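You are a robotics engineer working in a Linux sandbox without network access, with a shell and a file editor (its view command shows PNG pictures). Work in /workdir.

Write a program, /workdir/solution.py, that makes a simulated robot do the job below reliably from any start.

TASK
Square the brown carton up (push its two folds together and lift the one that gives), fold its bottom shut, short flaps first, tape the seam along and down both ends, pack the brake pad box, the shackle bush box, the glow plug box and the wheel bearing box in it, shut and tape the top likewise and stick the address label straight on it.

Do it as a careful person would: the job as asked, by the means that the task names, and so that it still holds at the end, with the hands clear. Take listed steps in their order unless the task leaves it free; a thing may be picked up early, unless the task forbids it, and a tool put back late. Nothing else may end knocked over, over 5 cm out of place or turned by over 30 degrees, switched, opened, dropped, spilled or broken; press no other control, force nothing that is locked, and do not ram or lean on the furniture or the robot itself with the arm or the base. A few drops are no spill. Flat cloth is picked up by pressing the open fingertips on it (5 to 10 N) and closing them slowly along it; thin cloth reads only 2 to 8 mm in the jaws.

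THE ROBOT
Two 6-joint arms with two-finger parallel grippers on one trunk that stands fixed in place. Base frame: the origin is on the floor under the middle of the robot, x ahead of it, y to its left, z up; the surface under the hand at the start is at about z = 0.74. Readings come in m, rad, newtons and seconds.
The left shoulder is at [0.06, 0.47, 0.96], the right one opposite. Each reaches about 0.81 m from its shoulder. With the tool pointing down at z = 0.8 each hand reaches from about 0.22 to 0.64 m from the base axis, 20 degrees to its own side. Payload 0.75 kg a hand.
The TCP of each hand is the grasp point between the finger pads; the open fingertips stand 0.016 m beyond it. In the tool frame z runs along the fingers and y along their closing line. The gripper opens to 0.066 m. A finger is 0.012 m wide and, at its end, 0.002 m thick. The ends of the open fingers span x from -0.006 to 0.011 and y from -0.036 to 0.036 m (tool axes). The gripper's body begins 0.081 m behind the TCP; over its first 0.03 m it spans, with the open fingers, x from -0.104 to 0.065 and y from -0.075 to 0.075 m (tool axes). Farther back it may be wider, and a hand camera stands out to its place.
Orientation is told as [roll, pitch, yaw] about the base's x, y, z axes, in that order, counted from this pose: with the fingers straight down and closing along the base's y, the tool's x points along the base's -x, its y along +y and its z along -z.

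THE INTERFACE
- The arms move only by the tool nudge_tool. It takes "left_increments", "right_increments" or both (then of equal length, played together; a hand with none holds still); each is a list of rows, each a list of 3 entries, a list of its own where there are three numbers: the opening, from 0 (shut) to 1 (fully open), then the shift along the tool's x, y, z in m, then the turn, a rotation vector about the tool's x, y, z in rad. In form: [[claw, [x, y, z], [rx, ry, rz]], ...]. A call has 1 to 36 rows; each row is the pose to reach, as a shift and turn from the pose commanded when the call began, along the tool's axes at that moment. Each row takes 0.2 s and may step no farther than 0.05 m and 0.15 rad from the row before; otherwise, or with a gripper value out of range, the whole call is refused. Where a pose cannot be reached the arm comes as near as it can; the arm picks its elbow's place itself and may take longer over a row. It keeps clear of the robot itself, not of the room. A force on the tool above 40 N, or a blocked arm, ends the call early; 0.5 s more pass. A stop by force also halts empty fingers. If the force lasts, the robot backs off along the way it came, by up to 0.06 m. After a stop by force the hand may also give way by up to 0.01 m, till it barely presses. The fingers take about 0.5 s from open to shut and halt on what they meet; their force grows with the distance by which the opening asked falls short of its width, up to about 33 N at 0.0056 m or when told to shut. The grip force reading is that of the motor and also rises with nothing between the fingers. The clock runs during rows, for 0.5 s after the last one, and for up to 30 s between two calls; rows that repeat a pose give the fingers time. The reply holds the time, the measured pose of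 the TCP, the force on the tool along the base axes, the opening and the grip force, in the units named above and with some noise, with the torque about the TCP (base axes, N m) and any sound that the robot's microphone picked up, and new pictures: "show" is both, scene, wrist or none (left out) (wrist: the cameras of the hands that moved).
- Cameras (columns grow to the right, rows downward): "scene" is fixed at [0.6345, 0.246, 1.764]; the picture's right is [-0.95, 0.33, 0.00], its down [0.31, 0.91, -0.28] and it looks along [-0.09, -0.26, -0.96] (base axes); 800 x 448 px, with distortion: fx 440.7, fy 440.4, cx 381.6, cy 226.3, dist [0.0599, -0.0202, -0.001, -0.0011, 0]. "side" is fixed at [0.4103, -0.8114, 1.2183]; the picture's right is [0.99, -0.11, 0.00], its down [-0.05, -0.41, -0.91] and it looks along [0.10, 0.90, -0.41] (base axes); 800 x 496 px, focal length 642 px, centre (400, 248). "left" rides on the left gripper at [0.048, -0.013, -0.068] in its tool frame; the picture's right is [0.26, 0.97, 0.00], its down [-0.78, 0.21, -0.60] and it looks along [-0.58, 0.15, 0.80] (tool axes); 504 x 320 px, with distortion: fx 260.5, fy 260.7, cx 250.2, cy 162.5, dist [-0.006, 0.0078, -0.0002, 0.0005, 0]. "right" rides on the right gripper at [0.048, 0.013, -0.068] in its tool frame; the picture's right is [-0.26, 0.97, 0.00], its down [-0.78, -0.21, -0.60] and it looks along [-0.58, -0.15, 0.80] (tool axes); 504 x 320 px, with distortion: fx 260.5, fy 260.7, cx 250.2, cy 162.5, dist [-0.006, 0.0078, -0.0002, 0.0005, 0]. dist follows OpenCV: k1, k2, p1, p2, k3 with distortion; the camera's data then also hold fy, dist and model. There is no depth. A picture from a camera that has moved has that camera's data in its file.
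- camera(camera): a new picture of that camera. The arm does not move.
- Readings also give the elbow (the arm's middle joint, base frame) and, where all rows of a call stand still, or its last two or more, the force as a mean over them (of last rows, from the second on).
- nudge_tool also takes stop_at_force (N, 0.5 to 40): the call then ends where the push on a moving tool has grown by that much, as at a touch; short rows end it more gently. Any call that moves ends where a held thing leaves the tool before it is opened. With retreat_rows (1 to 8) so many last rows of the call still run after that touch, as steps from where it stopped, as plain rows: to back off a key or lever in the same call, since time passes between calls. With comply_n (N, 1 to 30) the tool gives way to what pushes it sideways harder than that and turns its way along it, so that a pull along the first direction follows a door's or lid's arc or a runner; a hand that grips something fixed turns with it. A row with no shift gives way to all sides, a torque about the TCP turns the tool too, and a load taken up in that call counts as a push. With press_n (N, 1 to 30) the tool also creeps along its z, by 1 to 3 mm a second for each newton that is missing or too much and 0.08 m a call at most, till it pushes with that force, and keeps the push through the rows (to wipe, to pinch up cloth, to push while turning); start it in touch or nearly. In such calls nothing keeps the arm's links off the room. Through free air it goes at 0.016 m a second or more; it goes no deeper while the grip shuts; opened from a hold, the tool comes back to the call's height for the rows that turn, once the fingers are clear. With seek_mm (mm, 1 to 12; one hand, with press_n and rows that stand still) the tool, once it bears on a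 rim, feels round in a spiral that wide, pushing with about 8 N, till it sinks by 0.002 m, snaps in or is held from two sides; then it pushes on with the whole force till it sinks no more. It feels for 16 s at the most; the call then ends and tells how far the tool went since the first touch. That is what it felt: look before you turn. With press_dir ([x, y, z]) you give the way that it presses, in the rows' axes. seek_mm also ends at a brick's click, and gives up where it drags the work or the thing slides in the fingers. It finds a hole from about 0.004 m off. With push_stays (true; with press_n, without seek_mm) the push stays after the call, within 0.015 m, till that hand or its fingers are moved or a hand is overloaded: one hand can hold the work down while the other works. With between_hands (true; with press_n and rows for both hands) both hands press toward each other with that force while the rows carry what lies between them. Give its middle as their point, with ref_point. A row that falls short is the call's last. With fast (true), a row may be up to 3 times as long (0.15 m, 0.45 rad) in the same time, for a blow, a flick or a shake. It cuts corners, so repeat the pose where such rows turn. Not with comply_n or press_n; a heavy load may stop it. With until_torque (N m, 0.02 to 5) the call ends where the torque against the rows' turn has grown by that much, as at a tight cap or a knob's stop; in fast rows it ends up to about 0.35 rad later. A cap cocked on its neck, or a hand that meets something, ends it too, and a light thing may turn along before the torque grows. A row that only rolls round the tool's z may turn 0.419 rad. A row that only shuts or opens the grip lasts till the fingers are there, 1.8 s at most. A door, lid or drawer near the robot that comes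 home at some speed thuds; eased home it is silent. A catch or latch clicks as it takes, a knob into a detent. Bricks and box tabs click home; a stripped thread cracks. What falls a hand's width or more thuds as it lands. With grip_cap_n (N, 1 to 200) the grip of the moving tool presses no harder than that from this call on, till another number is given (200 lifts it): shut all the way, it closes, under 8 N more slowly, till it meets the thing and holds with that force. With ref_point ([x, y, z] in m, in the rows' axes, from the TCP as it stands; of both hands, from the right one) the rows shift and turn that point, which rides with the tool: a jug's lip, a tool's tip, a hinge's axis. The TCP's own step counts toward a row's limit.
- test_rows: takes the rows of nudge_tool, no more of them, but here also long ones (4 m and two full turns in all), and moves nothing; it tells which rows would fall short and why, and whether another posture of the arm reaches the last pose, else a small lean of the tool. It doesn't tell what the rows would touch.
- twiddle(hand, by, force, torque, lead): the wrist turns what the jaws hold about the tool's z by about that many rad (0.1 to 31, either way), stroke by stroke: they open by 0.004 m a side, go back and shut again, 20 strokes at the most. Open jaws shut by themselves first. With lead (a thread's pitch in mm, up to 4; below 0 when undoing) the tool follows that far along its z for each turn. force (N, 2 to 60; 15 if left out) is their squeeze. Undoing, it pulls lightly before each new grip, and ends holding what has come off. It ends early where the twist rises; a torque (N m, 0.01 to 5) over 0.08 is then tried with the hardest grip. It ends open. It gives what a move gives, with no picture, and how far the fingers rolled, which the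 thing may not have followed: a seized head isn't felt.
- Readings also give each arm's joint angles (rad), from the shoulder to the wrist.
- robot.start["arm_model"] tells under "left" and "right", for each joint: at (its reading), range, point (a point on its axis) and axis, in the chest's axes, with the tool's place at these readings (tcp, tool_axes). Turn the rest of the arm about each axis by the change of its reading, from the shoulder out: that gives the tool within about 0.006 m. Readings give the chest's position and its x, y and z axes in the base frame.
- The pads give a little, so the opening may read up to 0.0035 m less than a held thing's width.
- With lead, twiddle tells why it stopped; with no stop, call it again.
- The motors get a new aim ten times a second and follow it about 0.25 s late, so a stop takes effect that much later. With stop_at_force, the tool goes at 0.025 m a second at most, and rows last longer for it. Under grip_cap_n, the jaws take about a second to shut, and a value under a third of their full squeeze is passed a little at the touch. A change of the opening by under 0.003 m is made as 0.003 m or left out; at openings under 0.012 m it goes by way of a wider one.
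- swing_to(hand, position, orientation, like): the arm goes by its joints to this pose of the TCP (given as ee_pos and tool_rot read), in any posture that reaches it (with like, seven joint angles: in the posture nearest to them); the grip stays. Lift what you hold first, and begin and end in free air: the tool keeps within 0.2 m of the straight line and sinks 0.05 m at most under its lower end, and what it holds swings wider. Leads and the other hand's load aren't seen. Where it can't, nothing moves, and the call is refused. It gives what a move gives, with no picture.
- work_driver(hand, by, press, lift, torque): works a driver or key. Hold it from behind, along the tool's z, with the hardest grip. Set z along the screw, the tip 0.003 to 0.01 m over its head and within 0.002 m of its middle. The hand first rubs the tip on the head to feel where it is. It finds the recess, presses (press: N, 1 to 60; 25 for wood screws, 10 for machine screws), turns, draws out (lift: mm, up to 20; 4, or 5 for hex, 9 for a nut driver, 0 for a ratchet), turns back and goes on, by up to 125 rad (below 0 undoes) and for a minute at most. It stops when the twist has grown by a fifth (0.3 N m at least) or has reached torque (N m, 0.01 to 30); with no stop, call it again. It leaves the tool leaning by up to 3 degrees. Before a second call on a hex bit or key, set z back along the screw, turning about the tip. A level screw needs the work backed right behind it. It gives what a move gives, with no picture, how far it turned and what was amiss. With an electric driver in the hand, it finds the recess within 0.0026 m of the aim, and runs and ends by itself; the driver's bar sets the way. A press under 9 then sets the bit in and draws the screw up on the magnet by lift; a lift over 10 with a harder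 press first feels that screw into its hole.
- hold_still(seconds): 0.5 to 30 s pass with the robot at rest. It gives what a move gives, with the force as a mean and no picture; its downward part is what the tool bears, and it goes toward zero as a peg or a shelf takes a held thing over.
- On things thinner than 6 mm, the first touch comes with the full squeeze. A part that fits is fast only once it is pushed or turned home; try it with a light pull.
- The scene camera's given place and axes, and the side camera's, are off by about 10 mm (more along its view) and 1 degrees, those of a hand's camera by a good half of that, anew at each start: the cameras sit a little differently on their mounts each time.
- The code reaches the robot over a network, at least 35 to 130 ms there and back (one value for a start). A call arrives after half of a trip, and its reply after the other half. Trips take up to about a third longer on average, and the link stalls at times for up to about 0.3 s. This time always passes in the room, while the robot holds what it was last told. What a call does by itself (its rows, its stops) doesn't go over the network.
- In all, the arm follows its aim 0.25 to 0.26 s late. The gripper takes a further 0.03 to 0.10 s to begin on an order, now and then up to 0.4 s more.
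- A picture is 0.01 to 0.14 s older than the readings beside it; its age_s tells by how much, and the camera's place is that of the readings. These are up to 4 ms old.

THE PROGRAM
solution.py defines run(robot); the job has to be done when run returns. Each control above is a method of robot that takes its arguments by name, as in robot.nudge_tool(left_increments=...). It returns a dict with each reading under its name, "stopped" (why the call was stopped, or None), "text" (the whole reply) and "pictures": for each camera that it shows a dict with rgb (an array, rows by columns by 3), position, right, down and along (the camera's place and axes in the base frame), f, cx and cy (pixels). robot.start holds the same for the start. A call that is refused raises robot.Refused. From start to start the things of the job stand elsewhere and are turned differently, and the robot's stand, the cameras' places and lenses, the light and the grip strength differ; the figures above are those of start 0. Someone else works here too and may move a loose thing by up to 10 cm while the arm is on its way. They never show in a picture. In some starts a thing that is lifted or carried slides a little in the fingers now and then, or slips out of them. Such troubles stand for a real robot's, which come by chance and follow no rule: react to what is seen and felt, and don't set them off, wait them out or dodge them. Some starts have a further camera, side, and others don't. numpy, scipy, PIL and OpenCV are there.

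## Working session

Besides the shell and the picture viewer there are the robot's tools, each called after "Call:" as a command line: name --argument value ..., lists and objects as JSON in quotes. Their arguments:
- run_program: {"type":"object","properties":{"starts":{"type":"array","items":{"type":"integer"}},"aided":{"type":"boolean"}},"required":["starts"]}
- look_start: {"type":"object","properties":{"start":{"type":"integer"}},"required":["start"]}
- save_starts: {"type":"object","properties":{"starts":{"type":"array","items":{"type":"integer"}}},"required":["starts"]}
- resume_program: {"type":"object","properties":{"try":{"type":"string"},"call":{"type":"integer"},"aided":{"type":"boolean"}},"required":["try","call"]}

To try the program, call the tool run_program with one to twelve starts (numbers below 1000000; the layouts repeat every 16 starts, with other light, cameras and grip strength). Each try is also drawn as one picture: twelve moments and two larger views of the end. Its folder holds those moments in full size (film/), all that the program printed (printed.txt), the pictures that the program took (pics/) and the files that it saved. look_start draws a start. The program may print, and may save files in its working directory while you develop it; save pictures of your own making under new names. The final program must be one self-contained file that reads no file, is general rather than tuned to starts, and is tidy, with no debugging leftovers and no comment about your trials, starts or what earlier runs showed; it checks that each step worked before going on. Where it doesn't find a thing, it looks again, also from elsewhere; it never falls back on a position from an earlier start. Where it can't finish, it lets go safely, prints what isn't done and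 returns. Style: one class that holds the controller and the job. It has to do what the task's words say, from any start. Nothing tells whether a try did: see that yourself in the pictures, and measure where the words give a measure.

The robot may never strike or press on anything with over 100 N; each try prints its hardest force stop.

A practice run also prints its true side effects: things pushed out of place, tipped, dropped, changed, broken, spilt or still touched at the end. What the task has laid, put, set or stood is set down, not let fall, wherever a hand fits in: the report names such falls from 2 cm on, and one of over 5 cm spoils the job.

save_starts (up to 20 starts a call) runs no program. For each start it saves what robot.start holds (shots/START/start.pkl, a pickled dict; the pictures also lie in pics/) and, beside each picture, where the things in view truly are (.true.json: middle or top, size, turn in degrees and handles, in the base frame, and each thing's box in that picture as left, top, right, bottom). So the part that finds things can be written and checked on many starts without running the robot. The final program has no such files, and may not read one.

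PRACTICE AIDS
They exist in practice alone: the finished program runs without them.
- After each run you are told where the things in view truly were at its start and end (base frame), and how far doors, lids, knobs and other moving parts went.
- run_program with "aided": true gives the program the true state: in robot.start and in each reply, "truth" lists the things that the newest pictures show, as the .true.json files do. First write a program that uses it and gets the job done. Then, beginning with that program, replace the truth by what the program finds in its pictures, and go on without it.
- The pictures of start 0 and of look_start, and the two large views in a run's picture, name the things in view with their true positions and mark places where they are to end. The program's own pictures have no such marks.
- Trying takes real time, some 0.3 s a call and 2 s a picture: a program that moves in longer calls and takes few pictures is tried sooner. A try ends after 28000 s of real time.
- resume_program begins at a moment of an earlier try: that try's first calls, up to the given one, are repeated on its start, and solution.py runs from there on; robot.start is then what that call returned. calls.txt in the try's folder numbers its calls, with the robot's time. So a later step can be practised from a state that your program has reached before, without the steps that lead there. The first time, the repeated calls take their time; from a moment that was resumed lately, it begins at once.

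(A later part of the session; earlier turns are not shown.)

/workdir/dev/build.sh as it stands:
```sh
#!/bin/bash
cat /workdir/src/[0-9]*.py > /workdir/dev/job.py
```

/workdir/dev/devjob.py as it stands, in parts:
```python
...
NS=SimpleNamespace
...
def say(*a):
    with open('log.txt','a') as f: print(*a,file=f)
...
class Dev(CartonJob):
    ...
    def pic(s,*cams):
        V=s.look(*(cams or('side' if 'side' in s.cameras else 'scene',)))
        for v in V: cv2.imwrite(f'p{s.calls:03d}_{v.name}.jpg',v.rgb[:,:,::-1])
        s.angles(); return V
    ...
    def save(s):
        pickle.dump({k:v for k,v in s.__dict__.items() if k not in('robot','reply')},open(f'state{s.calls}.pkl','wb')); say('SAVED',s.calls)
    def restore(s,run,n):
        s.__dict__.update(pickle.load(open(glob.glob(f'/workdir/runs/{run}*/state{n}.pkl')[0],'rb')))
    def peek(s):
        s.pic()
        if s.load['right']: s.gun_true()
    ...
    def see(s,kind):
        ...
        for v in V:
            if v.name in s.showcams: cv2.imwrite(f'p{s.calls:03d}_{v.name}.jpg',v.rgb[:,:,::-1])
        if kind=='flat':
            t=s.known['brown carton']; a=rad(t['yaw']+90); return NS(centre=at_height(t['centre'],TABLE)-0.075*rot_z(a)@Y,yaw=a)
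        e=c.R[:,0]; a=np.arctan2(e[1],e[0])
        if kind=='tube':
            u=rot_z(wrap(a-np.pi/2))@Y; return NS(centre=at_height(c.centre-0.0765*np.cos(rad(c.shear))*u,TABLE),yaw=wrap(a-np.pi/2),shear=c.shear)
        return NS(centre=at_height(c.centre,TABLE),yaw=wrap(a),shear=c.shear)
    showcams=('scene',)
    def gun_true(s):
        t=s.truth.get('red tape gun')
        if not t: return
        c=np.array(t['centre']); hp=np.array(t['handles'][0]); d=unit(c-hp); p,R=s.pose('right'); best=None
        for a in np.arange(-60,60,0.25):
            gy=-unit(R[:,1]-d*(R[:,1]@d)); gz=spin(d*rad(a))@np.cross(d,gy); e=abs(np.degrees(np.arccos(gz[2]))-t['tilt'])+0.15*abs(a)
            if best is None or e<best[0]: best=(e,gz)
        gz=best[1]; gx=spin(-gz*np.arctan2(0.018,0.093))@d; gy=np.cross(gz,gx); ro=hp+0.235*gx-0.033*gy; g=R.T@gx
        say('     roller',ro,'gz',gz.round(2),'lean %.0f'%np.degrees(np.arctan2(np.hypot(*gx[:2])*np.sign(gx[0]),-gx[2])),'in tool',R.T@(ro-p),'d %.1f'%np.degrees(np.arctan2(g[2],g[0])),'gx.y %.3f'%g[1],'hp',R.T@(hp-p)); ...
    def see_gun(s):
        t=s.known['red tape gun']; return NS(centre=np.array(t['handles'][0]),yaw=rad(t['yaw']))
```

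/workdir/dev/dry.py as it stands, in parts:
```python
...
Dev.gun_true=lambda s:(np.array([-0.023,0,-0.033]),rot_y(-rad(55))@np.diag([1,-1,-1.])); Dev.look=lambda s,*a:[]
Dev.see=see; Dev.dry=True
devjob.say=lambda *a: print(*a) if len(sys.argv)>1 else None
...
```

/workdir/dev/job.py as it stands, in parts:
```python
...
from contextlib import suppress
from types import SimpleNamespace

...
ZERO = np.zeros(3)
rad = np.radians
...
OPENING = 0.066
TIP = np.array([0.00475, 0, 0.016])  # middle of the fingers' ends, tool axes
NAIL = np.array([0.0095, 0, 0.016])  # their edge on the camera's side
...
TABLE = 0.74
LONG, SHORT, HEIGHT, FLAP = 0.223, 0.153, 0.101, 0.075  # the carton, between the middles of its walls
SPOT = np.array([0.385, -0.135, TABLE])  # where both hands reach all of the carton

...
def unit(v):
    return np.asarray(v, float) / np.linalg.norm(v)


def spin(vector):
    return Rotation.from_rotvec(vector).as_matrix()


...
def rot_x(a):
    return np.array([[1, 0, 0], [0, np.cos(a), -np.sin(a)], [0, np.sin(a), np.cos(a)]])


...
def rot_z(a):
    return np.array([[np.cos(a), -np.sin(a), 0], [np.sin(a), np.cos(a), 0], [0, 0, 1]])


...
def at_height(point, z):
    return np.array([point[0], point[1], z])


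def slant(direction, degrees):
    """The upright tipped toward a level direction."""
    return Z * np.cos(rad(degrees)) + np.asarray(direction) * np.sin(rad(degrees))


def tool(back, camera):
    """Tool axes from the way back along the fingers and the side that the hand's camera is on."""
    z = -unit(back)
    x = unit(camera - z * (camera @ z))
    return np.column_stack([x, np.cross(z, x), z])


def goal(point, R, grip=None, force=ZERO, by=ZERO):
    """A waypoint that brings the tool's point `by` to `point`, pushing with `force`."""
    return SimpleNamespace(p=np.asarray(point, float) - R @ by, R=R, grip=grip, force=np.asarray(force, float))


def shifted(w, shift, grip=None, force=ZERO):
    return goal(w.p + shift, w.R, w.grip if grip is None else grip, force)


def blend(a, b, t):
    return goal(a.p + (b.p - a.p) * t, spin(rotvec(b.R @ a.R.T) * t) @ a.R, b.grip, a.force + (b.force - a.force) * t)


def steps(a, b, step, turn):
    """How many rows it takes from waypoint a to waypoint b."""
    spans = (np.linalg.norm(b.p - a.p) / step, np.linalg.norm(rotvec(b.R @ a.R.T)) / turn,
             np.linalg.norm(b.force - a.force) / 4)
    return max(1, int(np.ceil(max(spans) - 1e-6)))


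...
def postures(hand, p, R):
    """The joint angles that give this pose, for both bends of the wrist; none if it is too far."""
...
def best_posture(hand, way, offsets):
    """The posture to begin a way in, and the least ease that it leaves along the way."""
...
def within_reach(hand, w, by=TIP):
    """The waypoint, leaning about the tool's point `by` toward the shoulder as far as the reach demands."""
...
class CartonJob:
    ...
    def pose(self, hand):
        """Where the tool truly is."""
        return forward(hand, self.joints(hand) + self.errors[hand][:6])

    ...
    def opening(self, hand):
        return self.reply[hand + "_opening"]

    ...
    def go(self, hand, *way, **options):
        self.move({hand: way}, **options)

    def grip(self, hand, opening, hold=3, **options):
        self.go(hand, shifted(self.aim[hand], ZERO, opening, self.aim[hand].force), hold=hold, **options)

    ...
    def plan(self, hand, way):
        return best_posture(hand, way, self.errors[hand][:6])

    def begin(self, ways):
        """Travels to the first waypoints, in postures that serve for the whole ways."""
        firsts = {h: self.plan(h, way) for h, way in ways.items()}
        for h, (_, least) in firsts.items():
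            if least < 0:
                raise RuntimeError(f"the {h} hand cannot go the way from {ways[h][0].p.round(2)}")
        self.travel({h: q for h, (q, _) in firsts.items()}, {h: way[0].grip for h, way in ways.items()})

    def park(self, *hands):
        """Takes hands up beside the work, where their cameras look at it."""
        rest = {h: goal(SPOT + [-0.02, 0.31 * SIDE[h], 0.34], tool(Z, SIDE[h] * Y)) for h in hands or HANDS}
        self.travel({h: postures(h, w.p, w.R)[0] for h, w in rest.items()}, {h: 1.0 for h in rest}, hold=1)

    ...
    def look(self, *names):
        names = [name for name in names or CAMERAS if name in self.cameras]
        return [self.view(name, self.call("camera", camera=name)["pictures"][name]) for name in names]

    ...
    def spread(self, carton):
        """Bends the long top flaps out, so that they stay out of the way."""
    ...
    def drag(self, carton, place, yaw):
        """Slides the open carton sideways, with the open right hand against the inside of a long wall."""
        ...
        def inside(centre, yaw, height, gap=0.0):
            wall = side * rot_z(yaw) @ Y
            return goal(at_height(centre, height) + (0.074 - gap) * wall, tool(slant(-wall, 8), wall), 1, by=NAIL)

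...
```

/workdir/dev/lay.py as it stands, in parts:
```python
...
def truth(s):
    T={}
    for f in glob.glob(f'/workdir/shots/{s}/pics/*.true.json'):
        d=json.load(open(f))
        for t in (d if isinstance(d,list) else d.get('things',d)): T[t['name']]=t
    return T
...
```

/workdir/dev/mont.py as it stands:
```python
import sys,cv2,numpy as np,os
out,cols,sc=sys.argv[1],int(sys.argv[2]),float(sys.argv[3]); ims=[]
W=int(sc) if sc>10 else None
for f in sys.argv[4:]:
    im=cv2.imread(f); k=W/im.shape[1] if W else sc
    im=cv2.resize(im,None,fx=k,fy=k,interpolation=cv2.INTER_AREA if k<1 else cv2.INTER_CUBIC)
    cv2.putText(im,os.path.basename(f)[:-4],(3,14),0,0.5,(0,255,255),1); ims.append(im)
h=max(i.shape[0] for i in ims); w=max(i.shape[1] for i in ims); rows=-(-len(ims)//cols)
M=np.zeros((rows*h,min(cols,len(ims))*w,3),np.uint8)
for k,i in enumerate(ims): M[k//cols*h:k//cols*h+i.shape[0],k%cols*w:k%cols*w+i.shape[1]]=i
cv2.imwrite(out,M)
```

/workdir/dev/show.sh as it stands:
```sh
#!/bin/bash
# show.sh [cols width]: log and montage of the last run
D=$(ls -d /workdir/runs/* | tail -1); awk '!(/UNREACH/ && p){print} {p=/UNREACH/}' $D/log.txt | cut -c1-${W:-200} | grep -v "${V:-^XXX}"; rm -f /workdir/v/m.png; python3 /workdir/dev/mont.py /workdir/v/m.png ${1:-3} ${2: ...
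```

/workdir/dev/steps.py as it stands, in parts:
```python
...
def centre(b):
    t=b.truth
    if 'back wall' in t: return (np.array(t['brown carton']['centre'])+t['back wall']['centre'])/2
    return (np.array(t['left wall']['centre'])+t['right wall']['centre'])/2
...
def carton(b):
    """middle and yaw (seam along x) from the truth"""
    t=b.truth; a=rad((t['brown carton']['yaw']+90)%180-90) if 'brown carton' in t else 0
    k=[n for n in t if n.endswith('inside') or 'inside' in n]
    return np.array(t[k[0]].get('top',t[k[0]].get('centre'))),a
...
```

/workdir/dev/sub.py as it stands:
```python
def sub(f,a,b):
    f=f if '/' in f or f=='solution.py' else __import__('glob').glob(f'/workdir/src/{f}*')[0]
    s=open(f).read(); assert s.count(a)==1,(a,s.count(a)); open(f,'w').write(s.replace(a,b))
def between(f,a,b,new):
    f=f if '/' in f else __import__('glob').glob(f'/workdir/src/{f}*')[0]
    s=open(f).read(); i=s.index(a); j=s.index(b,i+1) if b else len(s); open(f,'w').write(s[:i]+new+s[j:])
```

View /workdir/v/m.png

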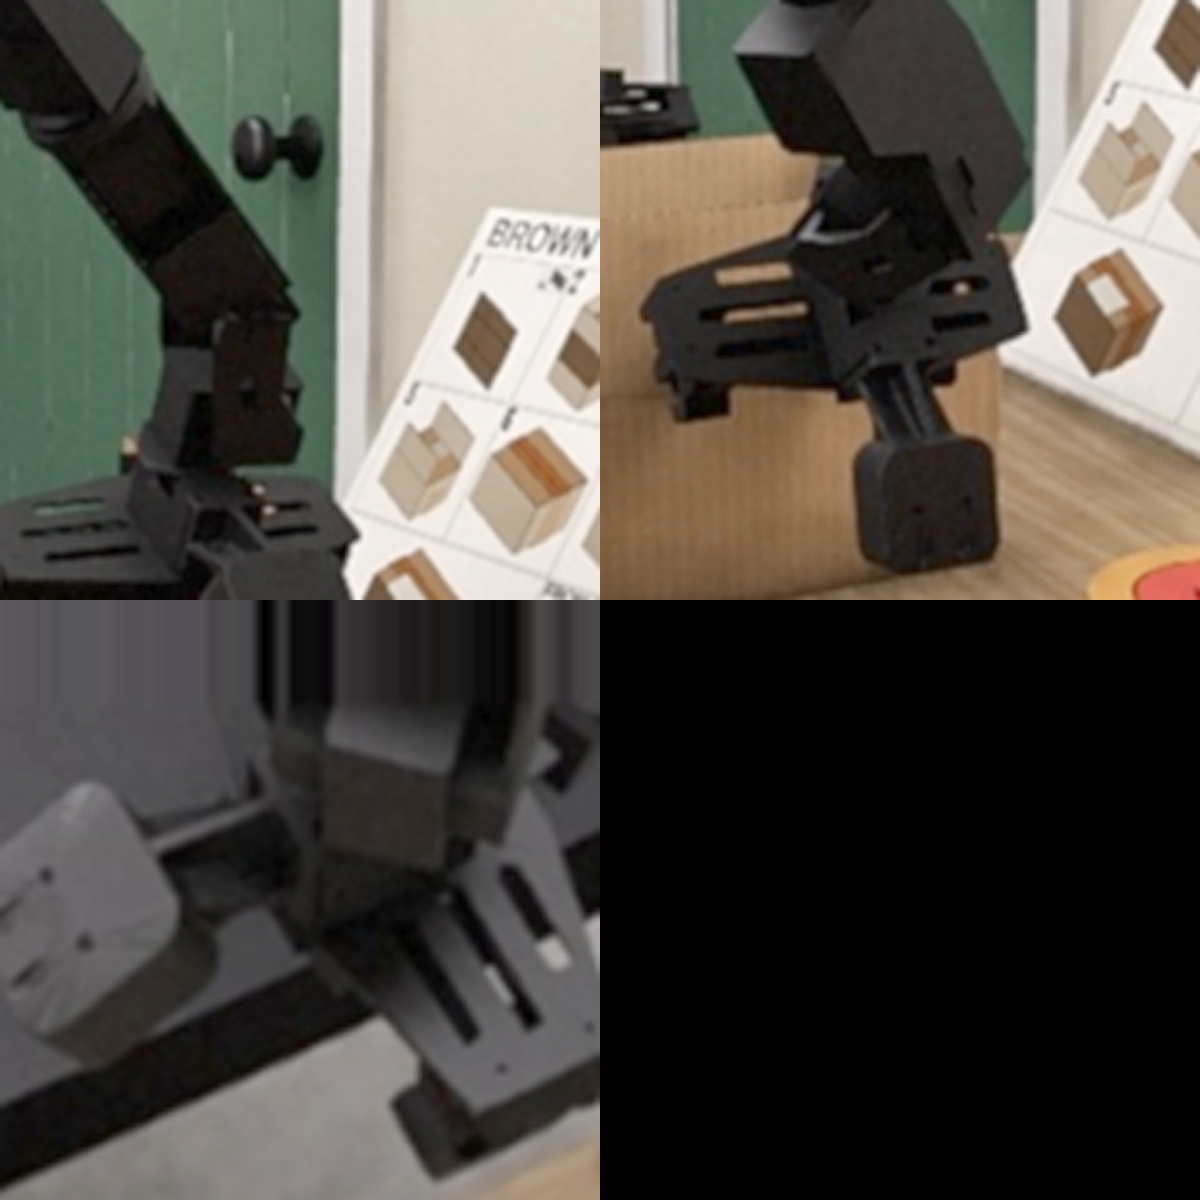

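```bash
cd /workdir; cat > src/15_shapes.py <<'E'

# ---- Shapes

def block(centre, axes, size):
    return SimpleNamespace(centre=np.asarray(centre, float), axes=axes, size=np.asarray(size, float))


def grid(*spans):
    """Points that fill a box, each span given as (from, to, count)."""
    return np.stack(np.meshgrid(*[np.linspace(*span) for span in spans]), -1).reshape(-1, 3)


def hand_points(width):
    """Points on the fingers and the body of a hand whose jaws stand `width` apart, in tool axes."""
    fingers = [[x, side * y, TIP[2] - depth]
               for side in (1, -1) for depth in (0, 0.007, 0.014, 0.022, 0.03, 0.04, 0.05, 0.065, 0.08)
               for x in (-0.4 * depth, 0, NAIL[0] + 0.12 * depth) for y in (width / 2, width / 2 + 0.002 + 0.42 * depth)]
    return np.vstack([fingers, grid((-0.01, 0.065, 6), (-0.075, 0.075, 9), (-0.11, -0.081, 3)),
                      grid((-0.115, -0.02, 7), (-0.021, 0.021, 3), (-0.13, -0.081, 3)),
                      grid((-0.04, 0.04, 4), (-0.04, 0.04, 4), (-0.24, -0.12, 7))])


def clearance(points, blocks):
    """The least distance of points from blocks; below zero where they are inside."""
    least = 1.0
    for b in blocks:
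        out = np.abs((points - b.centre) @ b.axes) - b.size / 2
        least = min(least, (np.linalg.norm(np.maximum(out, 0), axis=1) + np.minimum(out.max(1), 0)).min())
    return least


def hand_clearance(way, blocks):
    """How far a hand keeps from blocks along a way, with the openings that the way gives."""
    poses = [blend(a, b, t) for a, b in zip(way, way[1:]) for t in np.linspace(0, 1, steps(a, b, 0.02, 0.2) + 1)]
    return clearance(np.vstack([w.p + hand_points(OPENING * w.grip) @ w.R.T for w in poses]), blocks)


def open_carton_blocks(carton):
    """The room that the upright carton takes with its long flaps spread."""
    axes = rot_z(carton.yaw)
    flaps = [block(at_height(carton.centre, RIM) + side * SHORT / 2 * axes[:, 1] + FLAP / 2 * slant(side * axes[:, 1], 60),
                   axes @ rot_x(-side * rad(60)), [LONG, 0.02, FLAP]) for side in (1, -1)]
    return flaps + [block(at_height(carton.centre, TABLE + 0.09), axes, [LONG + 0.006, SHORT + 0.006, 0.18])]
E
cat > src/70_pack.py <<'E'

    # ---- Packing

    def grasps(self, hand, box, blocks, most_lean=45, most_depth=0.024):
        """Ways to take a lying box from above that keep clear of the blocks, the best first."""
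        options = []
        for across in (0, 1):
            length, width, height = box.size[1 - across], box.size[across], box.size[2]
            for side, pitch, roll, offset, depth, play in product(
                    (1, -1), (0, 10, -10, 20, -20, 30, -30, 40, -40), (0, 8, -8, 16, -16, 24, -24),
                    (0, 0.012, -0.012, 0.024, -0.024), (most_depth, 0.012), (0.022, 0.011)):
                if width < OPENING - 0.008 and abs(offset) < length / 2 - 0.015 and np.hypot(pitch, roll) <= most_lean:
                    cost = abs(pitch) / 15 + abs(roll) / 6 + abs(offset) / 0.01 - depth / 0.008 - play / 0.011
                    options.append((cost, across, side, pitch, roll, offset, min(depth, height - 0.004), play))
        for _, across, side, pitch, roll, offset, depth, play in sorted(options):
            along = side * box.axes[:, 1 - across]
            level = tool(slant(along, pitch), along)
            R, width = spin(rad(roll) * along) @ level, box.size[across] / np.cos(rad(roll)) + play
            point = box.centre + offset * along + (box.size[2] / 2 - depth) * Z
            grasp = goal(point, R, min(1, width / OPENING), by=TIP)
            grasp.p += max(0, TABLE + 0.002 - (grasp.p + hand_points(width) @ R.T)[:, 2].min()) * Z
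            way = [shifted(grasp, (0.04 + box.size[2]) * unit(Z - R[:, 2])), grasp]
            if postures(hand, grasp.p, R) and hand_clearance(way, blocks) > 0.003 and self.plan(hand, way)[1] > 0.1:
                held = goal(point, level, by=TIP)
                yield SimpleNamespace(way=way, box=block(level.T @ (box.centre - held.p), level.T @ box.axes, box.size))

    def holding(self, grasp, centre, axes, grip=0):
        """The waypoint that brings the grasped box to a pose."""
        return goal(centre, axes @ grasp.box.axes.T, grip, by=grasp.box.centre)

    def pick(self, hand, grasp, height):
        """Takes a box and lifts it."""
        above = within_reach(hand, shifted(grasp.way[0], (height - grasp.way[0].p[2]) * Z))
        self.begin({hand: [above] + grasp.way})
        self.go(hand, *grasp.way, step=0.015, hold=1)
        self.grip(hand, 0)
        self.peek()
        self.go(hand, shifted(grasp.way[0], ZERO, 0), shifted(above, ZERO, 0), step=0.02)

    def set_down(self, hand, grasp, centre, axes, height):
        down = self.holding(grasp, centre, axes)
        above = within_reach(hand, shifted(down, (height - down.p[2]) * Z))
        self.begin({hand: [above, down]})
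        self.go(hand, shifted(down, 0.02 * Z), step=0.02)
        self.go(hand, shifted(down, -0.001 * Z), step=0.008, hold=1)
        self.peek()
        self.grip(hand, min(1, (self.opening(hand) + 0.009) / OPENING), hold=2)
        self.go(hand, shifted(self.aim[hand], 0.03 * Z), shifted(above, ZERO, self.aim[hand].grip), step=0.02)
E
python3 - <<'E'
import sys; sys.path.insert(0,'dev')
from sub import *
sub('00','from types import','from itertools import product\nfrom types import')
sub('00','SPOT = np','FLOOR, RIM = 0.748, 0.845  # of the upright carton\nBOXES = {"brake pad box": (0.1, 0.052, 0.038), "shackle bush box": (0.08, 0.044, 0.04),\n         "wheel bearing box": (0.056, 0.056, 0.022), "glow plug box": (0.1, 0.036, 0.024)}\nSPOT = np')
sub('dev/devjob.py',"    def see_gun(s):","""    def things(s):
        return {n:block(t['centre'],rot_z(rad(t['yaw'])),t['size']) for n,t in s.known.items() if n in BOXES or n in('label feeder','address label','leaflet','red tape gun')}
    def boxes(s):
        say('     ',*[f"{n[:5]} {t['centre']} {t['yaw']:.0f} t{t['tilt']}" for n,t in s.truth.items() if n in BOXES])
    def see_gun(s):""")
sub('dev/devjob.py',"        s.pic()\n","        s.pic(*s.peekcams); s.boxes()\n")
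sub('dev/devjob.py',"    showcams=('scene',)","    showcams=('scene',); peekcams=()")
E
cat > solution.py <<'E'
import sys; sys.path.insert(0,'/workdir/dev')
from devjob import *
def run(robot):
    j=Dev(robot); j.restore('094',227); c=NS(centre=np.array([0.394,-0.104,TABLE]),yaw=rad(0.5)); j.peekcams=('scene',)
    j.drag(c,np.array([0.385,-0.19,TABLE]),0); j.park(); c=j.see('upright'); j.save()
    if getattr(j,'dry',0): c.centre[1]=-0.19
    T=j.things(); A=rot_z(c.yaw)
    slots={'brake pad box':(-0.027,0),'shackle bush box':(0.031,0),'wheel bearing box':(0.002,0.040),'glow plug box':(0.002,0.062)}
    for n,(x,z) in slots.items():
        box=T.pop(n); B=list(T.values())+open_carton_blocks(c)
        spot=np.array([0.36,0.03,TABLE+box.size[2]/2])
        for g in j.grasps('left',box,B):
            ok=[a for a in (rot_z(rad(y)) for y in (90,-90)) if j.plan('left',[j.holding(g,spot,a)])[1]>0.1 and hand_clearance([j.holding(g,spot+0.1*Z,a),j.holding(g,spot,a,1)],B)>0.005]
            if ok: break
        say(n,g.way[1].R[:,2],g.way[1].R[:,0],g.box.centre,g.way[1].grip)
        j.pick('left',g,0.90); j.set_down('left',g,spot,ok[0],0.90); j.park('left')
        j.look('scene'); j.boxes(); box=j.things()[n]
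        if getattr(j,'dry',0): box=block(spot,ok[0],box.size)
        to=at_height(c.centre,FLOOR+z+box.size[2]/2)+x*A[:,0]
        for g in j.grasps('right',box,B,0,0.016):
            ok=[a for a in (A@rot_z(rad(y)) for y in (90,-90)) if j.plan('right',[j.holding(g,to,a)])[1]>0.1 and abs(j.holding(g,to,a).R[1,0])>0.9]
            if ok: break
        say(n,g.way[1].R[:,2],g.way[1].R[:,0],g.box.centre,g.way[1].grip)
        j.pick('right',g,0.96); j.set_down('right',g,to,ok[0],0.96); j.park('right'); j.peek(); j.save()
E
sed -i 's/Dev.see=see; Dev.dry=True/Dev.see=see; Dev.dry=True/' dev/dry.py; bash dev/build.sh; time python3 dev/dry.py v 2>&1 | cut -c1-150 | grep -v "^[0-9]* t\|^ *$" | tail -30
```

```text
brake pad box [ 0.  0. -1.] [0.07  0.998 0.   ] [0.005 0.    0.011] 1
brake pad box [ 0.  0. -1.] [-0. -1.  0.] [ 0.005 -0.     0.019] 1
shackle bush box [ 0.377 -0.152 -0.914] [-0.375 -0.927 -0.   ] [ 0.005 -0.     0.012] 1
shackle bush box [ 0.  0. -1.] [-0. -1.  0.] [ 0.005 -0.     0.02 ] 1
wheel bearing box [ 0.  0. -1.] [-0.07   0.998  0.   ] [ 0.005 -0.     0.009] 1
wheel bearing box [ 0.  0. -1.] [-0.07   0.998  0.   ] [ 0.005 -0.     0.009] 1
Traceback (most recent call last):
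  File "/workdir/dev/dry.py", line 42, in <module>
    runpy.run_path('/workdir/solution.py')['run'](f); print('dry ok',round(f.t))
    ~~~~~~~~~~~~~~~~~~~~~~~~~~~~~~~~~~~~~~~~~~~~~^^^
  File "/workdir/solution.py", line 24, in run
    j.pick('right',g,0.96); j.set_down('right',g,to,ok[0],0.96); j.park('right'); j.peek(); j.save()
    ~~~~~~^^^^^^^^^^^^^^^^
  File "/workdir/dev/job.py", line 888, in pick
    self.begin({hand: [above] + grasp.way})
    ~~~~~~~~~~^^^^^^^^^^^^^^^^^^^^^^^^^^^^^
  File "/workdir/dev/job.py", line 495, in begin
    raise RuntimeError(f"the {h} hand cannot go the way from {ways[h][0].p.round(2)}")
RuntimeError: the right hand cannot go the way from [0.54 0.26 0.96]
real	0m1.205s
user	0m1.325s
sys	0m0.062s
```

```bash
cd /workdir; cat > dev/t.py <<'E'
import sys; sys.path.insert(0,'/workdir/dev')
from devjob import *
c=NS(centre=np.array([0.385,-0.19,TABLE]),yaw=0)
for y in (0.0,0.015,0.03):
  for x in (0.32,0.36):
    for s in (1,-1):
        g=goal([x,y,0.746],tool(Z,s*Y),1,by=TIP); way=[shifted(g,0.06*Z),g]
        print(x,y,s,round(hand_clearance(way,open_carton_blocks(c)),3),best_posture('right',way,np.zeros(6)), best_posture('left',way,np.zeros(6))[1])
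E
python3 dev/t.py
```

```text
0.32 0.0 1 -0.009 (array([1.061, 0.78 , 1.164, 0.   , 1.198, 2.632]), np.float64(0.31)) 0.31
0.32 0.0 -1 -0.008 (array([ 1.07 ,  0.812,  1.104,  0.   ,  1.226, -0.501]), np.float64(0.31)) 0.31
0.36 0.0 1 -0.009 (array([0.998, 0.862, 1.007, 0.   , 1.273, 2.569]), np.float64(0.26606894440939033)) 0.2326245950546516
0.36 0.0 -1 -0.008 (array([ 1.007,  0.898,  0.937,  0.   ,  1.307, -0.564]), np.float64(0.2326245950546516)) 0.26606894440939033
0.32 0.015 1 -0.009 (array([1.075, 0.831, 1.067, 0.   , 1.244, 2.645]), np.float64(0.2951273511100122)) 0.31
0.32 0.015 -1 0.0 (array([ 1.083,  0.866,  0.999,  0.   ,  1.277, -0.488]), np.float64(0.2624379457427456)) 0.31
0.36 0.015 1 -0.009 (array([1.012, 0.92 , 0.894, 0.   , 1.328, 2.583]), np.float64(0.21182278471450555)) 0.2842291676388139
0.36 0.015 -1 0.0 (array([ 1.021,  0.963,  0.811,  0.   ,  1.368, -0.55 ]), np.float64(0.17269830784116258)) 0.31
0.32 0.03 1 -0.01 (array([1.087, 0.888, 0.957, 0.   , 1.297, 2.658]), np.float64(0.2422690341806385)) 0.31
0.32 0.03 -1 0.013 (array([ 1.095,  0.928,  0.879,  0.   ,  1.335, -0.476]), np.float64(0.20474418206713985)) 0.31
0.36 0.03 1 -0.01 (array([1.026, 0.99 , 0.758, 0.   , 1.394, 2.597]), np.float64(0.14767575704002645)) 0.31
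0.36 0.03 -1 0.013 (array([ 1.035,  1.044,  0.651,  0.   ,  1.446, -0.536]), np.float64(0.09852793180470121)) 0.31
```

```bash
cd /workdir; sed -i 's/0.385,-0.19,TABLE/0.385,-0.20,TABLE/; s/c.centre\[1\]=-0.19/c.centre[1]=-0.20/; s/\[0.36,0.03,TABLE/[0.35,0.02,TABLE/; s/\[1\]>0.1 /[1]>0.05 /g' solution.py; sed -i 's/self.plan(hand, way)\[1\] > 0.1:/self.plan(hand, way)[1] > 0.05:/' src/70_pack.py; bash dev/build.sh; time python3 dev/dry.py v 2>&1 | cut -c1-150 | grep -v "^[0-9]* t\|^ *$" | tail -30
```

```text
brake pad box [ 0.  0. -1.] [0.07  0.998 0.   ] [0.005 0.    0.011] 1
brake pad box [ 0.  0. -1.] [-0. -1.  0.] [ 0.005 -0.     0.019] 1
shackle bush box [ 0.377 -0.152 -0.914] [-0.375 -0.927 -0.   ] [ 0.005 -0.     0.012] 1
shackle bush box [ 0.  0. -1.] [-0. -1.  0.] [ 0.005 -0.     0.02 ] 1
wheel bearing box [ 0.  0. -1.] [-0.07   0.998  0.   ] [ 0.005 -0.     0.009] 1
wheel bearing box [ 0.  0. -1.] [ 0. -1.  0.] [0.005 0.    0.011] 1
glow plug box [ 0.  0. -1.] [0.017 1.    0.   ] [0.005 0.    0.008] 0.8787878787878787
glow plug box [ 0.  0. -1.] [-0. -1.  0.] [ 0.005 -0.     0.012] 0.8787878787878787
dry ok 231
real	0m1.575s
user	0m1.433s
sys	0m0.115s
```

Call:
resume_program --try "094_start12" --call 227 --aided true

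```text
start 12: the program crashed; ended at 600 s after 84 calls; force stops 0; side effects: bearing box is still touched; picture: runs/095_start12/film.png
truly, at the start (base frame, m): brown carton middle [0.455, -0.025, 0.742], turned -90.0 degrees; brake pad box middle [0.33, 0.177, 0.759], turned -94.0 degrees; brown carton inside top [0.41, -0.025, 0.818], turned -90.0 degrees; shackle bush box middle [0.678, 0.224, 0.76], turned 68.0 degrees; glow plug box middle [0.415, 0.177, 0.752], turned -91.0 degrees; wheel bearing box middle [0.542, 0.268, 0.751], turned 94.0 degrees; address label middle [0.39, 0.317, 0.815], turned -90.0 degrees; brown carton front bottom flap middle [0.366, -0.025, 0.742], turned to 0.0 degrees (shut 90.0, open 0.0); brown carton left bottom flap middle [0.37, 0.01, 0.748], turned to 0.0 degrees (shut 90.0, open 0.0); brown carton back bottom flap middle [0.366, -0.175, 0.751], turned to 0.0 degrees (shut 90.0, open 0.0); brown carton left wall middle [0.455, 0.01, 0.748], turned to 2.0 degrees (shut 90.0, open 0.0); brown carton back wall middle [0.455, -0.175, 0.751], turned to 178.0 degrees (shut 90.0, open 0.0); brown carton right bottom flap middle [0.37, -0.21, 0.744], turned to -0.0 degrees (shut 90.0, open 0.0); brown carton right wall middle [0.455, -0.21, 0.744], turned to 2.0 degrees (shut 90.0, open 0.0); brown carton left top flap middle [0.54, 0.01, 0.748], turned to 0.0 degrees (shut 90.0, open 0.0); brown carton front top flap middle [0.544, -0.025, 0.742], turned to 0.0 degrees (shut 90.0, open 0.0)
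truly, at the end (base frame, m): brown carton middle [0.388, -0.278, 0.792], turned -179.0 degrees; brake pad box middle [0.355, -0.205, 0.765], turned 91.0 degrees; brown carton inside top [0.387, -0.202, 0.748], turned -179.0 degrees; shackle bush box middle [0.411, -0.203, 0.766], turned 92.0 degrees; glow plug box middle [0.415, 0.177, 0.752], turned -91.0 degrees; wheel bearing box middle [0.341, 0.018, 0.786], turned -90.0 degrees; address label middle [0.39, 0.317, 0.815], turned -90.0 degrees; brown carton back top flap middle [0.379, -0.094, 0.866], turned to -53.9 degrees (shut 90.0, open 0.0); brown carton back wall middle [0.379, -0.125, 0.792], turned to 92.6 degrees (shut 90.0, open 0.0); brown carton back bottom flap middle [0.38, -0.163, 0.742], turned to 90.0 degrees (shut 90.0, open 0.0); brown carton right bottom flap middle [0.31, -0.201, 0.745], turned to 89.8 degrees (shut 90.0, open 0.0); brown carton right wall middle [0.271, -0.203, 0.792], turned to 87.4 degrees (shut 90.0, open 0.0); brown carton right top flap middle [0.271, -0.203, 0.877], turned to -0.0 degrees (shut 90.0, open 0.0); brown carton left bottom flap middle [0.457, -0.202, 0.745], turned to 89.8 degrees (shut 90.0, open 0.0); brown carton left wall middle [0.495, -0.2, 0.792], turned to 87.4 degrees (shut 90.0, open 0.0); brown carton front bottom flap middle [0.387, -0.24, 0.742], turned to 90.1 degrees (shut 90.0, open 0.0)
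truly, parts that move: brown carton front bottom flap turns from 90 (shut) to 0 (open) degrees: 0 at the start, 0 to 90.2 on the way, 90.1 at the end; brown carton left bottom flap turns from 90 (shut) to 0 (open) degrees: 0 at the start, 0 to 90 on the way, 89.8 at the end; brown carton back bottom flap turns from 90 (shut) to 0 (open) degrees: 0 at the start, 0 to 90.3 on the way, 90 at the end; brown carton left wall turns from 90 (shut) to 0 (open) degrees: 2 at the start, 2 to 87.4 on the way, 87.4 at the end; brown carton back wall turns from 90 (shut) to 0 (open) degrees: 178 at the start, 92.6 to 178 on the way, 92.6 at the end; brown carton right bottom flap turns from 90 (shut) to 0 (open) degrees: -0 at the start, -0 to 90 on the way, 89.8 at the end; brown carton right wall turns from 90 (shut) to 0 (open) degrees: 2 at the start, 2 to 87.4 on the way, 87.4 at the end; brown carton left top flap turns from 90 (shut) to 0 (open) degrees: 0 at the start, 0 to 0 on the way, -0 at the end
Traceback (most recent call last):
  File "solution.py", line 24, in run
    j.pick('right',g,0.96); j.set_down('right',g,to,ok[0],0.96); j.park('right'); j.peek(); j.save()
    ~~~~~~^^^^^^^^^^^^^^^^
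  File "/workdir/dev/job.py", line 892, in pick
    self.go(hand, shifted(grasp.way[0], ZERO, 0), shifted(above, ZERO, 0), step=0.02)
    ~~~~~~~^^^^^^^^^^^^^^^^^^^^^^^^^^^^^^^^^^^^^^^^^^^^^^^^^^^^^^^^^^^^^^^^^^^^^^^^^^
  File "/workdir/dev/job.py", line 469, in go
    self.move({hand: way}, **options)
    ~~~~~~~~~^^^^^^^^^^^^^^^^^^^^^^^^
  File "/workdir/dev/job.py", line 466, in move
    self.play({h: [self.lead(h, *row) for row in path[h]] for h in ways}, hold, **options)
    ~~~~~~~~~^^^^^^^^^^^^^^^^^^^^^^^^^^^^^^^^^^^^^^^^^^^^^^^^^^^^^^^^^^^^^^^^^^^^^^^^^^^^^
  File "/workdir/dev/devjob.py", line 37, in play
    super().play(commands,hold,**k)
    ~~~~~~~~~~~~^^^^^^^^^^^^^^^^^^^
  File "/workdir/dev/job.py", line 448, in play
    raise RuntimeError("a move ended early: " + str(reply["stopped"] or "out of reach"))
RuntimeError: a move ended early: stopped in row 4 (right hand): the held thing left the tool; the commanded pose is now the measured one
```

```bash
cd /workdir; V="park\|carton \[" W=150 bash dev/show.sh 5 380
```

```text
228 t431 drag r:[0.394,-0.127,0.966] e[0,0,2] F[-4,-6,-2] o0.066
229 t432 drag r:[0.394,-0.152,0.825] e[0,-1,0] F[0,0,2] o0.066
230 t436 drag r:[0.385,-0.263,0.825] e[0,0,0] F[4,4,-2] o0.066
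231 t437 drag r:[0.387,-0.223,0.964] e[2,-1,0] F[0,0,-3] o0.066
SAVED 236
brake pad box [ 0.  0. -1.] [0.07  0.998 0.   ] [0.005 0.    0.011] 1
237 t442 pick l:[0.331,0.17,0.902] e[2,-2,2] F[0,0,2] o0.066
238 t445 pick l:[0.329,0.168,0.771] e[-1,-4,1] F[0,0,2] o0.066
239 t447 pick l:[0.329,0.168,0.771] e[0,-4,1] F[1,-1,6] o0.052
      brake [0.325, 0.178, 0.759] -94 t0 shack [0.678, 0.224, 0.76] 68 t0 glow  [0.415, 0.177, 0.752] -91 t0 wheel [0.542, 0.268, 0.751] 94 t0
241 t449 pick l:[0.328,0.169,0.896] e[-2,-4,-4] F[1,-1,-7] o0.052
243 t457 set_down l:[0.352,0.025,0.896] e[2,0,-4] F[-4,8,-4] o0.052
244 t459 set_down l:[0.35,0.024,0.783] e[0,-1,-7] F[0,0,-3] o0.052
245 t460 set_down l:[0.35,0.023,0.771] e[0,-2,2] F[0,3,11] o0.052
      brake [0.345, 0.013, 0.759] 91 t1 shack [0.678, 0.224, 0.76] 68 t0 glow  [0.415, 0.177, 0.752] -91 t0 wheel [0.542, 0.268, 0.751] 94 t0
247 t462 set_down l:[0.35,0.023,0.771] e[0,-1,2] F[-3,4,0] o0.061
248 t465 set_down l:[0.351,0.021,0.902] e[1,-3,2] F[1,0,-2] o0.061
      brake [0.345, 0.013, 0.759] 91 t0 shack [0.678, 0.224, 0.76] 68 t0 glow  [0.415, 0.177, 0.752] -91 t0 wheel [0.542, 0.268, 0.751] 94 t0
brake pad box [ 0.  0. -1.] [ 0.017 -1.     0.   ] [ 0.005 -0.     0.019] 1
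252 t477 pick r:[0.344,0.018,0.959] e[-1,1,-1] F[-7,-9,-2] o0.066
253 t480 pick r:[0.343,0.019,0.775] e[-1,1,-3] F[0,0,2] o0.066
254 t482 pick r:[0.344,0.018,0.775] e[-1,0,-3] F[1,0,5] o0.052
      brake [0.341, 0.012, 0.759] 91 t0 shack [0.678, 0.224, 0.76] 68 t0 glow  [0.415, 0.177, 0.752] -91 t0 wheel [0.542, 0.268, 0.751] 94 t0
256 t485 pick r:[0.343,0.018,0.948] e[-2,1,-13] F[-2,-4,-5] o0.052
257 t488 set_down r:[0.357,-0.197,0.955] e[-1,0,-5] F[5,5,-4] o0.052
258 t490 set_down r:[0.358,-0.199,0.8] e[0,-2,-6] F[1,0,-3] o0.052
259 t491 set_down r:[0.357,-0.199,0.783] e[-1,-2,-2] F[0,-1,4] o0.052
      brake [0.354, -0.205, 0.766] 91 t1 shack [0.678, 0.224, 0.76] 68 t0 glow  [0.415, 0.177, 0.752] -91 t0 wheel [0.542, 0.268, 0.751] 94 t0
261 t493 set_down r:[0.358,-0.199,0.783] e[0,-2,-2] F[1,1,2] o0.061
262 t496 set_down r:[0.358,-0.197,0.96] e[0,0,0] F[1,0,-3] o0.061
      brake [0.356, -0.205, 0.765] 91 t6 shack [0.678, 0.224, 0.76] 68 t0 glow  [0.415, 0.177, 0.752] -91 t0 wheel [0.542, 0.268, 0.751] 94 t0
SAVED 264
shackle bush box [ 0.377 -0.152 -0.914] [-0.375 -0.927 -0.   ] [ 0.005 -0.     0.012] 1
265 t504 pick l:[0.658,0.237,0.903] e[-1,0,3] F[-10,4,-1] o0.066
266 t506 pick l:[0.674,0.231,0.774] e[0,0,3] F[-9,4,2] o0.066
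267 t508 pick l:[0.677,0.229,0.78] e[4,-2,9] F[-9,4,4] o0.047
      brake [0.356, -0.205, 0.765] 91 t6 shack [0.676, 0.224, 0.764] 69 t11 glow  [0.415, 0.177, 0.752] -91 t0 wheel [0.542, 0.268, 0.751] 94 t0
269 t510 pick l:[0.657,0.237,0.898] e[-1,0,-2] F[0,0,-5] o0.047
270 t513 set_down l:[0.352,0.021,0.898] e[2,-4,-2] F[6,-8,-3] o0.047
271 t515 set_down l:[0.35,0.023,0.79] e[0,-2,-2] F[0,1,1] o0.047
272 t517 set_down l:[0.35,0.02,0.776] e[0,-4,5] F[-1,0,8] o0.044
      brake [0.356, -0.205, 0.765] 91 t6 shack [0.345, 0.018, 0.762] 90 t5 glow  [0.415, 0.177, 0.752] -91 t0 wheel [0.542, 0.268, 0.751] 94 t0
274 t519 set_down l:[0.349,0.021,0.774] e[-1,-3,3] F[-3,5,1] o0.053
275 t521 set_down l:[0.351,0.02,0.902] e[1,-5,2] F[1,0,-3] o0.053
      brake [0.356, -0.205, 0.765] 91 t6 shack [0.345, 0.017, 0.76] 90 t0 glow  [0.415, 0.177, 0.752] -91 t0 wheel [0.542, 0.268, 0.751] 94 t0
shackle bush box [ 0.  0. -1.] [-0. -1.  0.] [ 0.005 -0.     0.02 ] 1
279 t534 pick r:[0.342,0.022,0.958] e[-3,0,-2] F[-5,-10,-3] o0.066
280 t537 pick r:[0.343,0.021,0.777] e[-2,0,-3] F[-2,-3,2] o0.066
281 t538 pick r:[0.343,0.021,0.776] e[-2,0,-4] F[1,-1,4] o0.043
      brake [0.356, -0.205, 0.765] 91 t6 shack [0.34, 0.017, 0.76] 91 t0 glow  [0.415, 0.177, 0.752] -91 t0 wheel [0.542, 0.268, 0.751] 94 t0
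283 t541 pick r:[0.342,0.022,0.956] e[-3,1,-4] F[-4,-9,-4] o0.043
284 t544 set_down r:[0.418,-0.198,0.958] e[2,-2,-2] F[6,4,-1] o0.043
285 t546 set_down r:[0.418,-0.199,0.807] e[2,-2,-1] F[0,0,1] o0.043
286 t547 set_down r:[0.418,-0.199,0.785] e[2,-3,-2] F[0,-1,3] o0.043
      brake [0.357, -0.205, 0.765] 91 t6 shack [0.415, -0.203, 0.767] 91 t0 glow  [0.415, 0.177, 0.752] -91 t0 wheel [0.542, 0.268, 0.751] 94 t0
288 t549 set_down r:[0.418,-0.199,0.785] e[2,-3,-2] F[1,0,4] o0.052
289 t552 set_down r:[0.417,-0.198,0.962] e[1,-1,2] F[0,-1,-4] o0.052
      brake [0.355, -0.205, 0.765] 91 t6 shack [0.411, -0.203, 0.766] 92 t7 glow  [0.415, 0.177, 0.752] -91 t0 wheel [0.542, 0.268, 0.751] 94 t0
SAVED 291
wheel bearing box [ 0.  0. -1.] [-0.07   0.998  0.   ] [ 0.005 -0.     0.009] 1
292 t557 pick l:[0.542,0.265,0.902] e[0,2,2] F[-8,3,-1] o0.066
293 t560 pick l:[0.544,0.264,0.761] e[1,1,1] F[1,0,2] o0.066
294 t562 pick l:[0.543,0.264,0.761] e[1,1,1] F[1,0,7] o0.055
      brake [0.355, -0.205, 0.765] 91 t6 shack [0.411, -0.203, 0.766] 92 t7 glow  [0.415, 0.177, 0.752] -91 t0 wheel [0.538, 0.268, 0.751] 94 t0
296 t564 pick l:[0.543,0.264,0.9] e[1,1,0] F[0,-2,-4] o0.055
298 t573 set_down l:[0.351,0.022,0.9] e[1,-2,0] F[-4,7,-2] o0.055
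299 t575 set_down l:[0.349,0.025,0.779] e[-1,1,-1] F[1,-1,0] o0.055
300 t576 set_down l:[0.349,0.025,0.761] e[-1,0,2] F[-3,8,7] o0.055
      brake [0.355, -0.205, 0.765] 91 t6 shack [0.411, -0.203, 0.766] 92 t7 glow  [0.415, 0.177, 0.752] -91 t0 wheel [0.344, 0.021, 0.751] -90 t0
302 t578 set_down l:[0.348,0.026,0.76] e[-2,1,1] F[-2,2,1] o0.064
303 t580 set_down l:[0.35,0.023,0.903] e[0,-2,3] F[0,-1,-3] o0.064
      brake [0.355, -0.205, 0.765] 91 t6 shack [0.411, -0.203, 0.766] 92 t7 glow  [0.415, 0.177, 0.752] -91 t0 wheel [0.344, 0.021, 0.751] -90 t0
wheel bearing box [ 0.  0. -1.] [ 0. -1.  0.] [0.005 0.    0.011] 1
307 t593 pick r:[0.337,0.026,0.958] e[-6,0,-2] F[-6,-11,-2] o0.066
308 t596 pick r:[0.351,0.029,0.774] e[7,3,12] F[1,-2,11] o0.066
309 t598 pick r:[0.353,0.03,0.781] e[9,5,19] F[1,-4,16] o0.043
      brake [0.355, -0.205, 0.765] 91 t6 shack [0.411, -0.203, 0.766] 92 t7 glow  [0.415, 0.177, 0.752] -91 t0 wheel [0.355, 0.023, 0.767] -91 t41
!! 311 stopped in row 4 (right hand): the held thing left the tool; the commanded pose is now the measured one stopped in row 4 (right hand): the held
```

View /workdir/v/m.png

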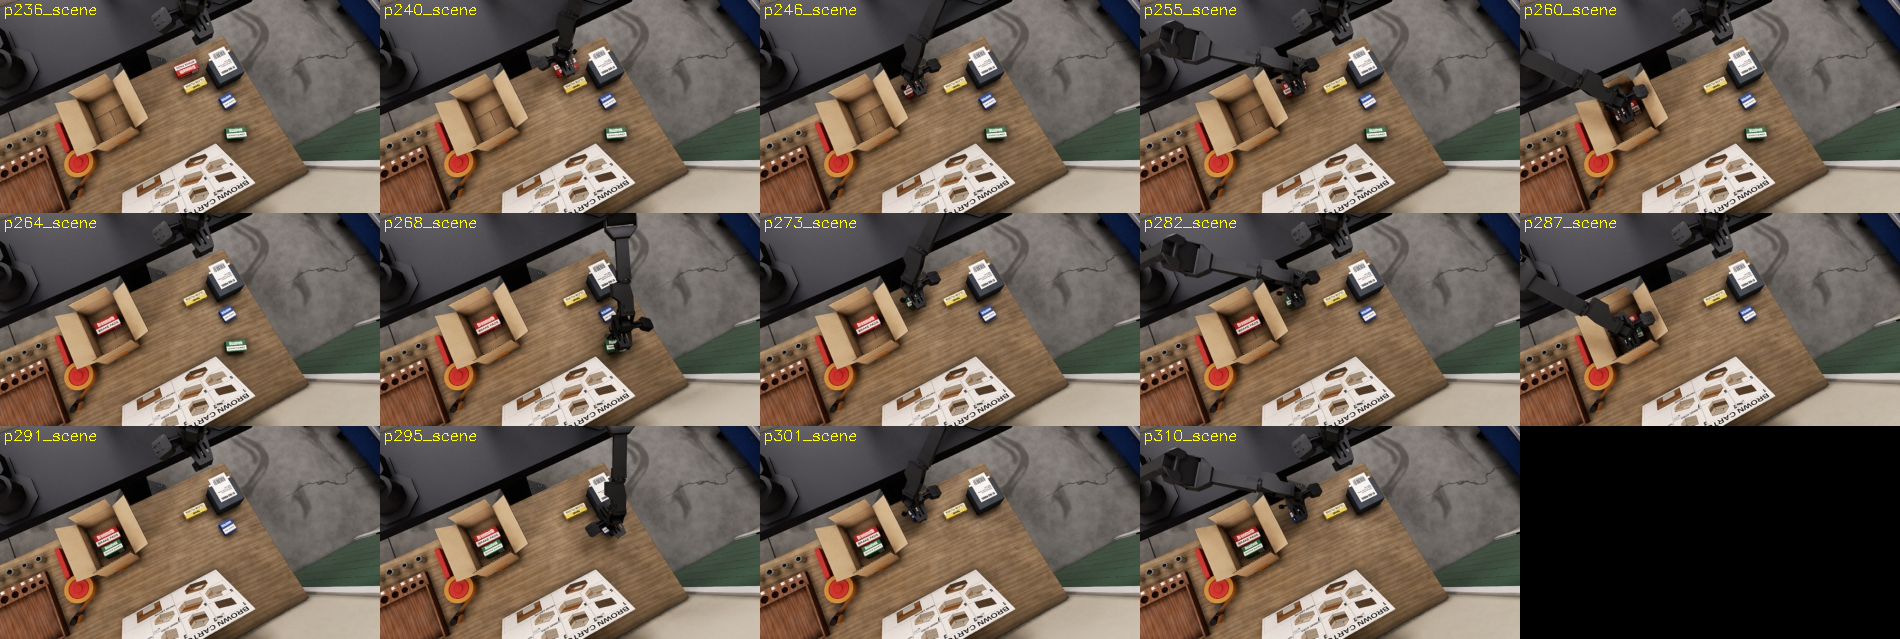

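```bash
cd /workdir; python3 - <<'E'
import sys; sys.path.insert(0,'dev')
from sub import *
sub('dev/devjob.py',"block(t['centre'],rot_z","block(t['centre']+0.004*X,rot_z")
open('src/62_flaps.py','a').write('''
    def fold_short_top(self, carton, out):
        """Pushes a short top flap over with one finger of the open right hand, then creases it."""
        hinge, camera = at_height(carton.centre, RIM - 0.0055) + LONG / 2 * out, np.cross(Z, out) * np.sign(-out[0])

        def astride(inward, height, grip):
            return goal(hinge - inward * out + height * Z, tool(Z, camera), grip, by=TIP)

        reach = [within_reach("right", astride(-0.055, 0.11, 0.5)), within_reach("right", astride(-0.04, 0.05, 0.5))]
        fold = [within_reach("right", astride(-0.02, 0.045, 0.7)), astride(0.005, 0.03, 1), astride(0.012, 0.01, 1), astride(0.012, -0.032, 1)]
        self.begin({"right": reach + fold})
        self.go("right", *reach)
        self.go("right", *fold, step=0.012)
        self.peek()
        for grip in (0.6, 0.3, 0.2):
            with suppress(RuntimeError):  # the yielding flap is taken for a thing that slips out
                self.go("right", astride(0.033 * grip - 0.003, -0.032, grip), step=0.005, hold=1)
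        self.peek()
        self.go("right", astride(0.025, -0.032, 0.9), astride(0.02, 0.02, 0.9), within_reach("right", astride(0.01, 0.10, 0.9)))
''')
s=open('solution.py').read()
s=s.replace("j.restore('094',227)","j.restore('095',291)").replace("    j.drag(c,np.array([0.385,-0.20,TABLE]),0); j.park(); c=j.see('upright'); j.save()\n","    c=NS(centre=np.array([0.387,-0.202,TABLE]),yaw=rad(0.7))\n").replace("    for n,(x,z) in slots.items():\n","    for n,(x,z) in slots.items():\n        if z==0: T.pop(n); continue\n")
s+='''    j.peekcams=('side',); j.drag(c,np.array([0.385,-0.135,TABLE]),rad(-15)); j.park(); c=j.see('upright'); j.boxes(); j.save()
    e=rot_z(c.yaw)@X
    j.fold_short_top(c,e); j.peek(); j.fold_short_top(c,-e); j.park(); c=j.see('upright'); j.boxes(); j.save()
'''
open('solution.py','w').write(s)
E
bash dev/build.sh; time python3 dev/dry.py v 2>&1 | cut -c1-150 | grep -v "^[0-9]* t\|^ *$" | tail -30
```

```text
wheel bearing box [ 0.  0. -1.] [-0.07   0.998  0.   ] [ 0.005 -0.     0.009] 1
wheel bearing box [ 0.  0. -1.] [ 0. -1.  0.] [0.005 0.    0.011] 1
glow plug box [ 0.  0. -1.] [0.017 1.    0.   ] [0.005 0.    0.008] 0.8787878787878787
glow plug box [ 0.  0. -1.] [-0. -1.  0.] [ 0.005 -0.     0.012] 0.8787878787878787
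dry ok 166
real	0m1.008s
user	0m1.073s
sys	0m0.076s
```

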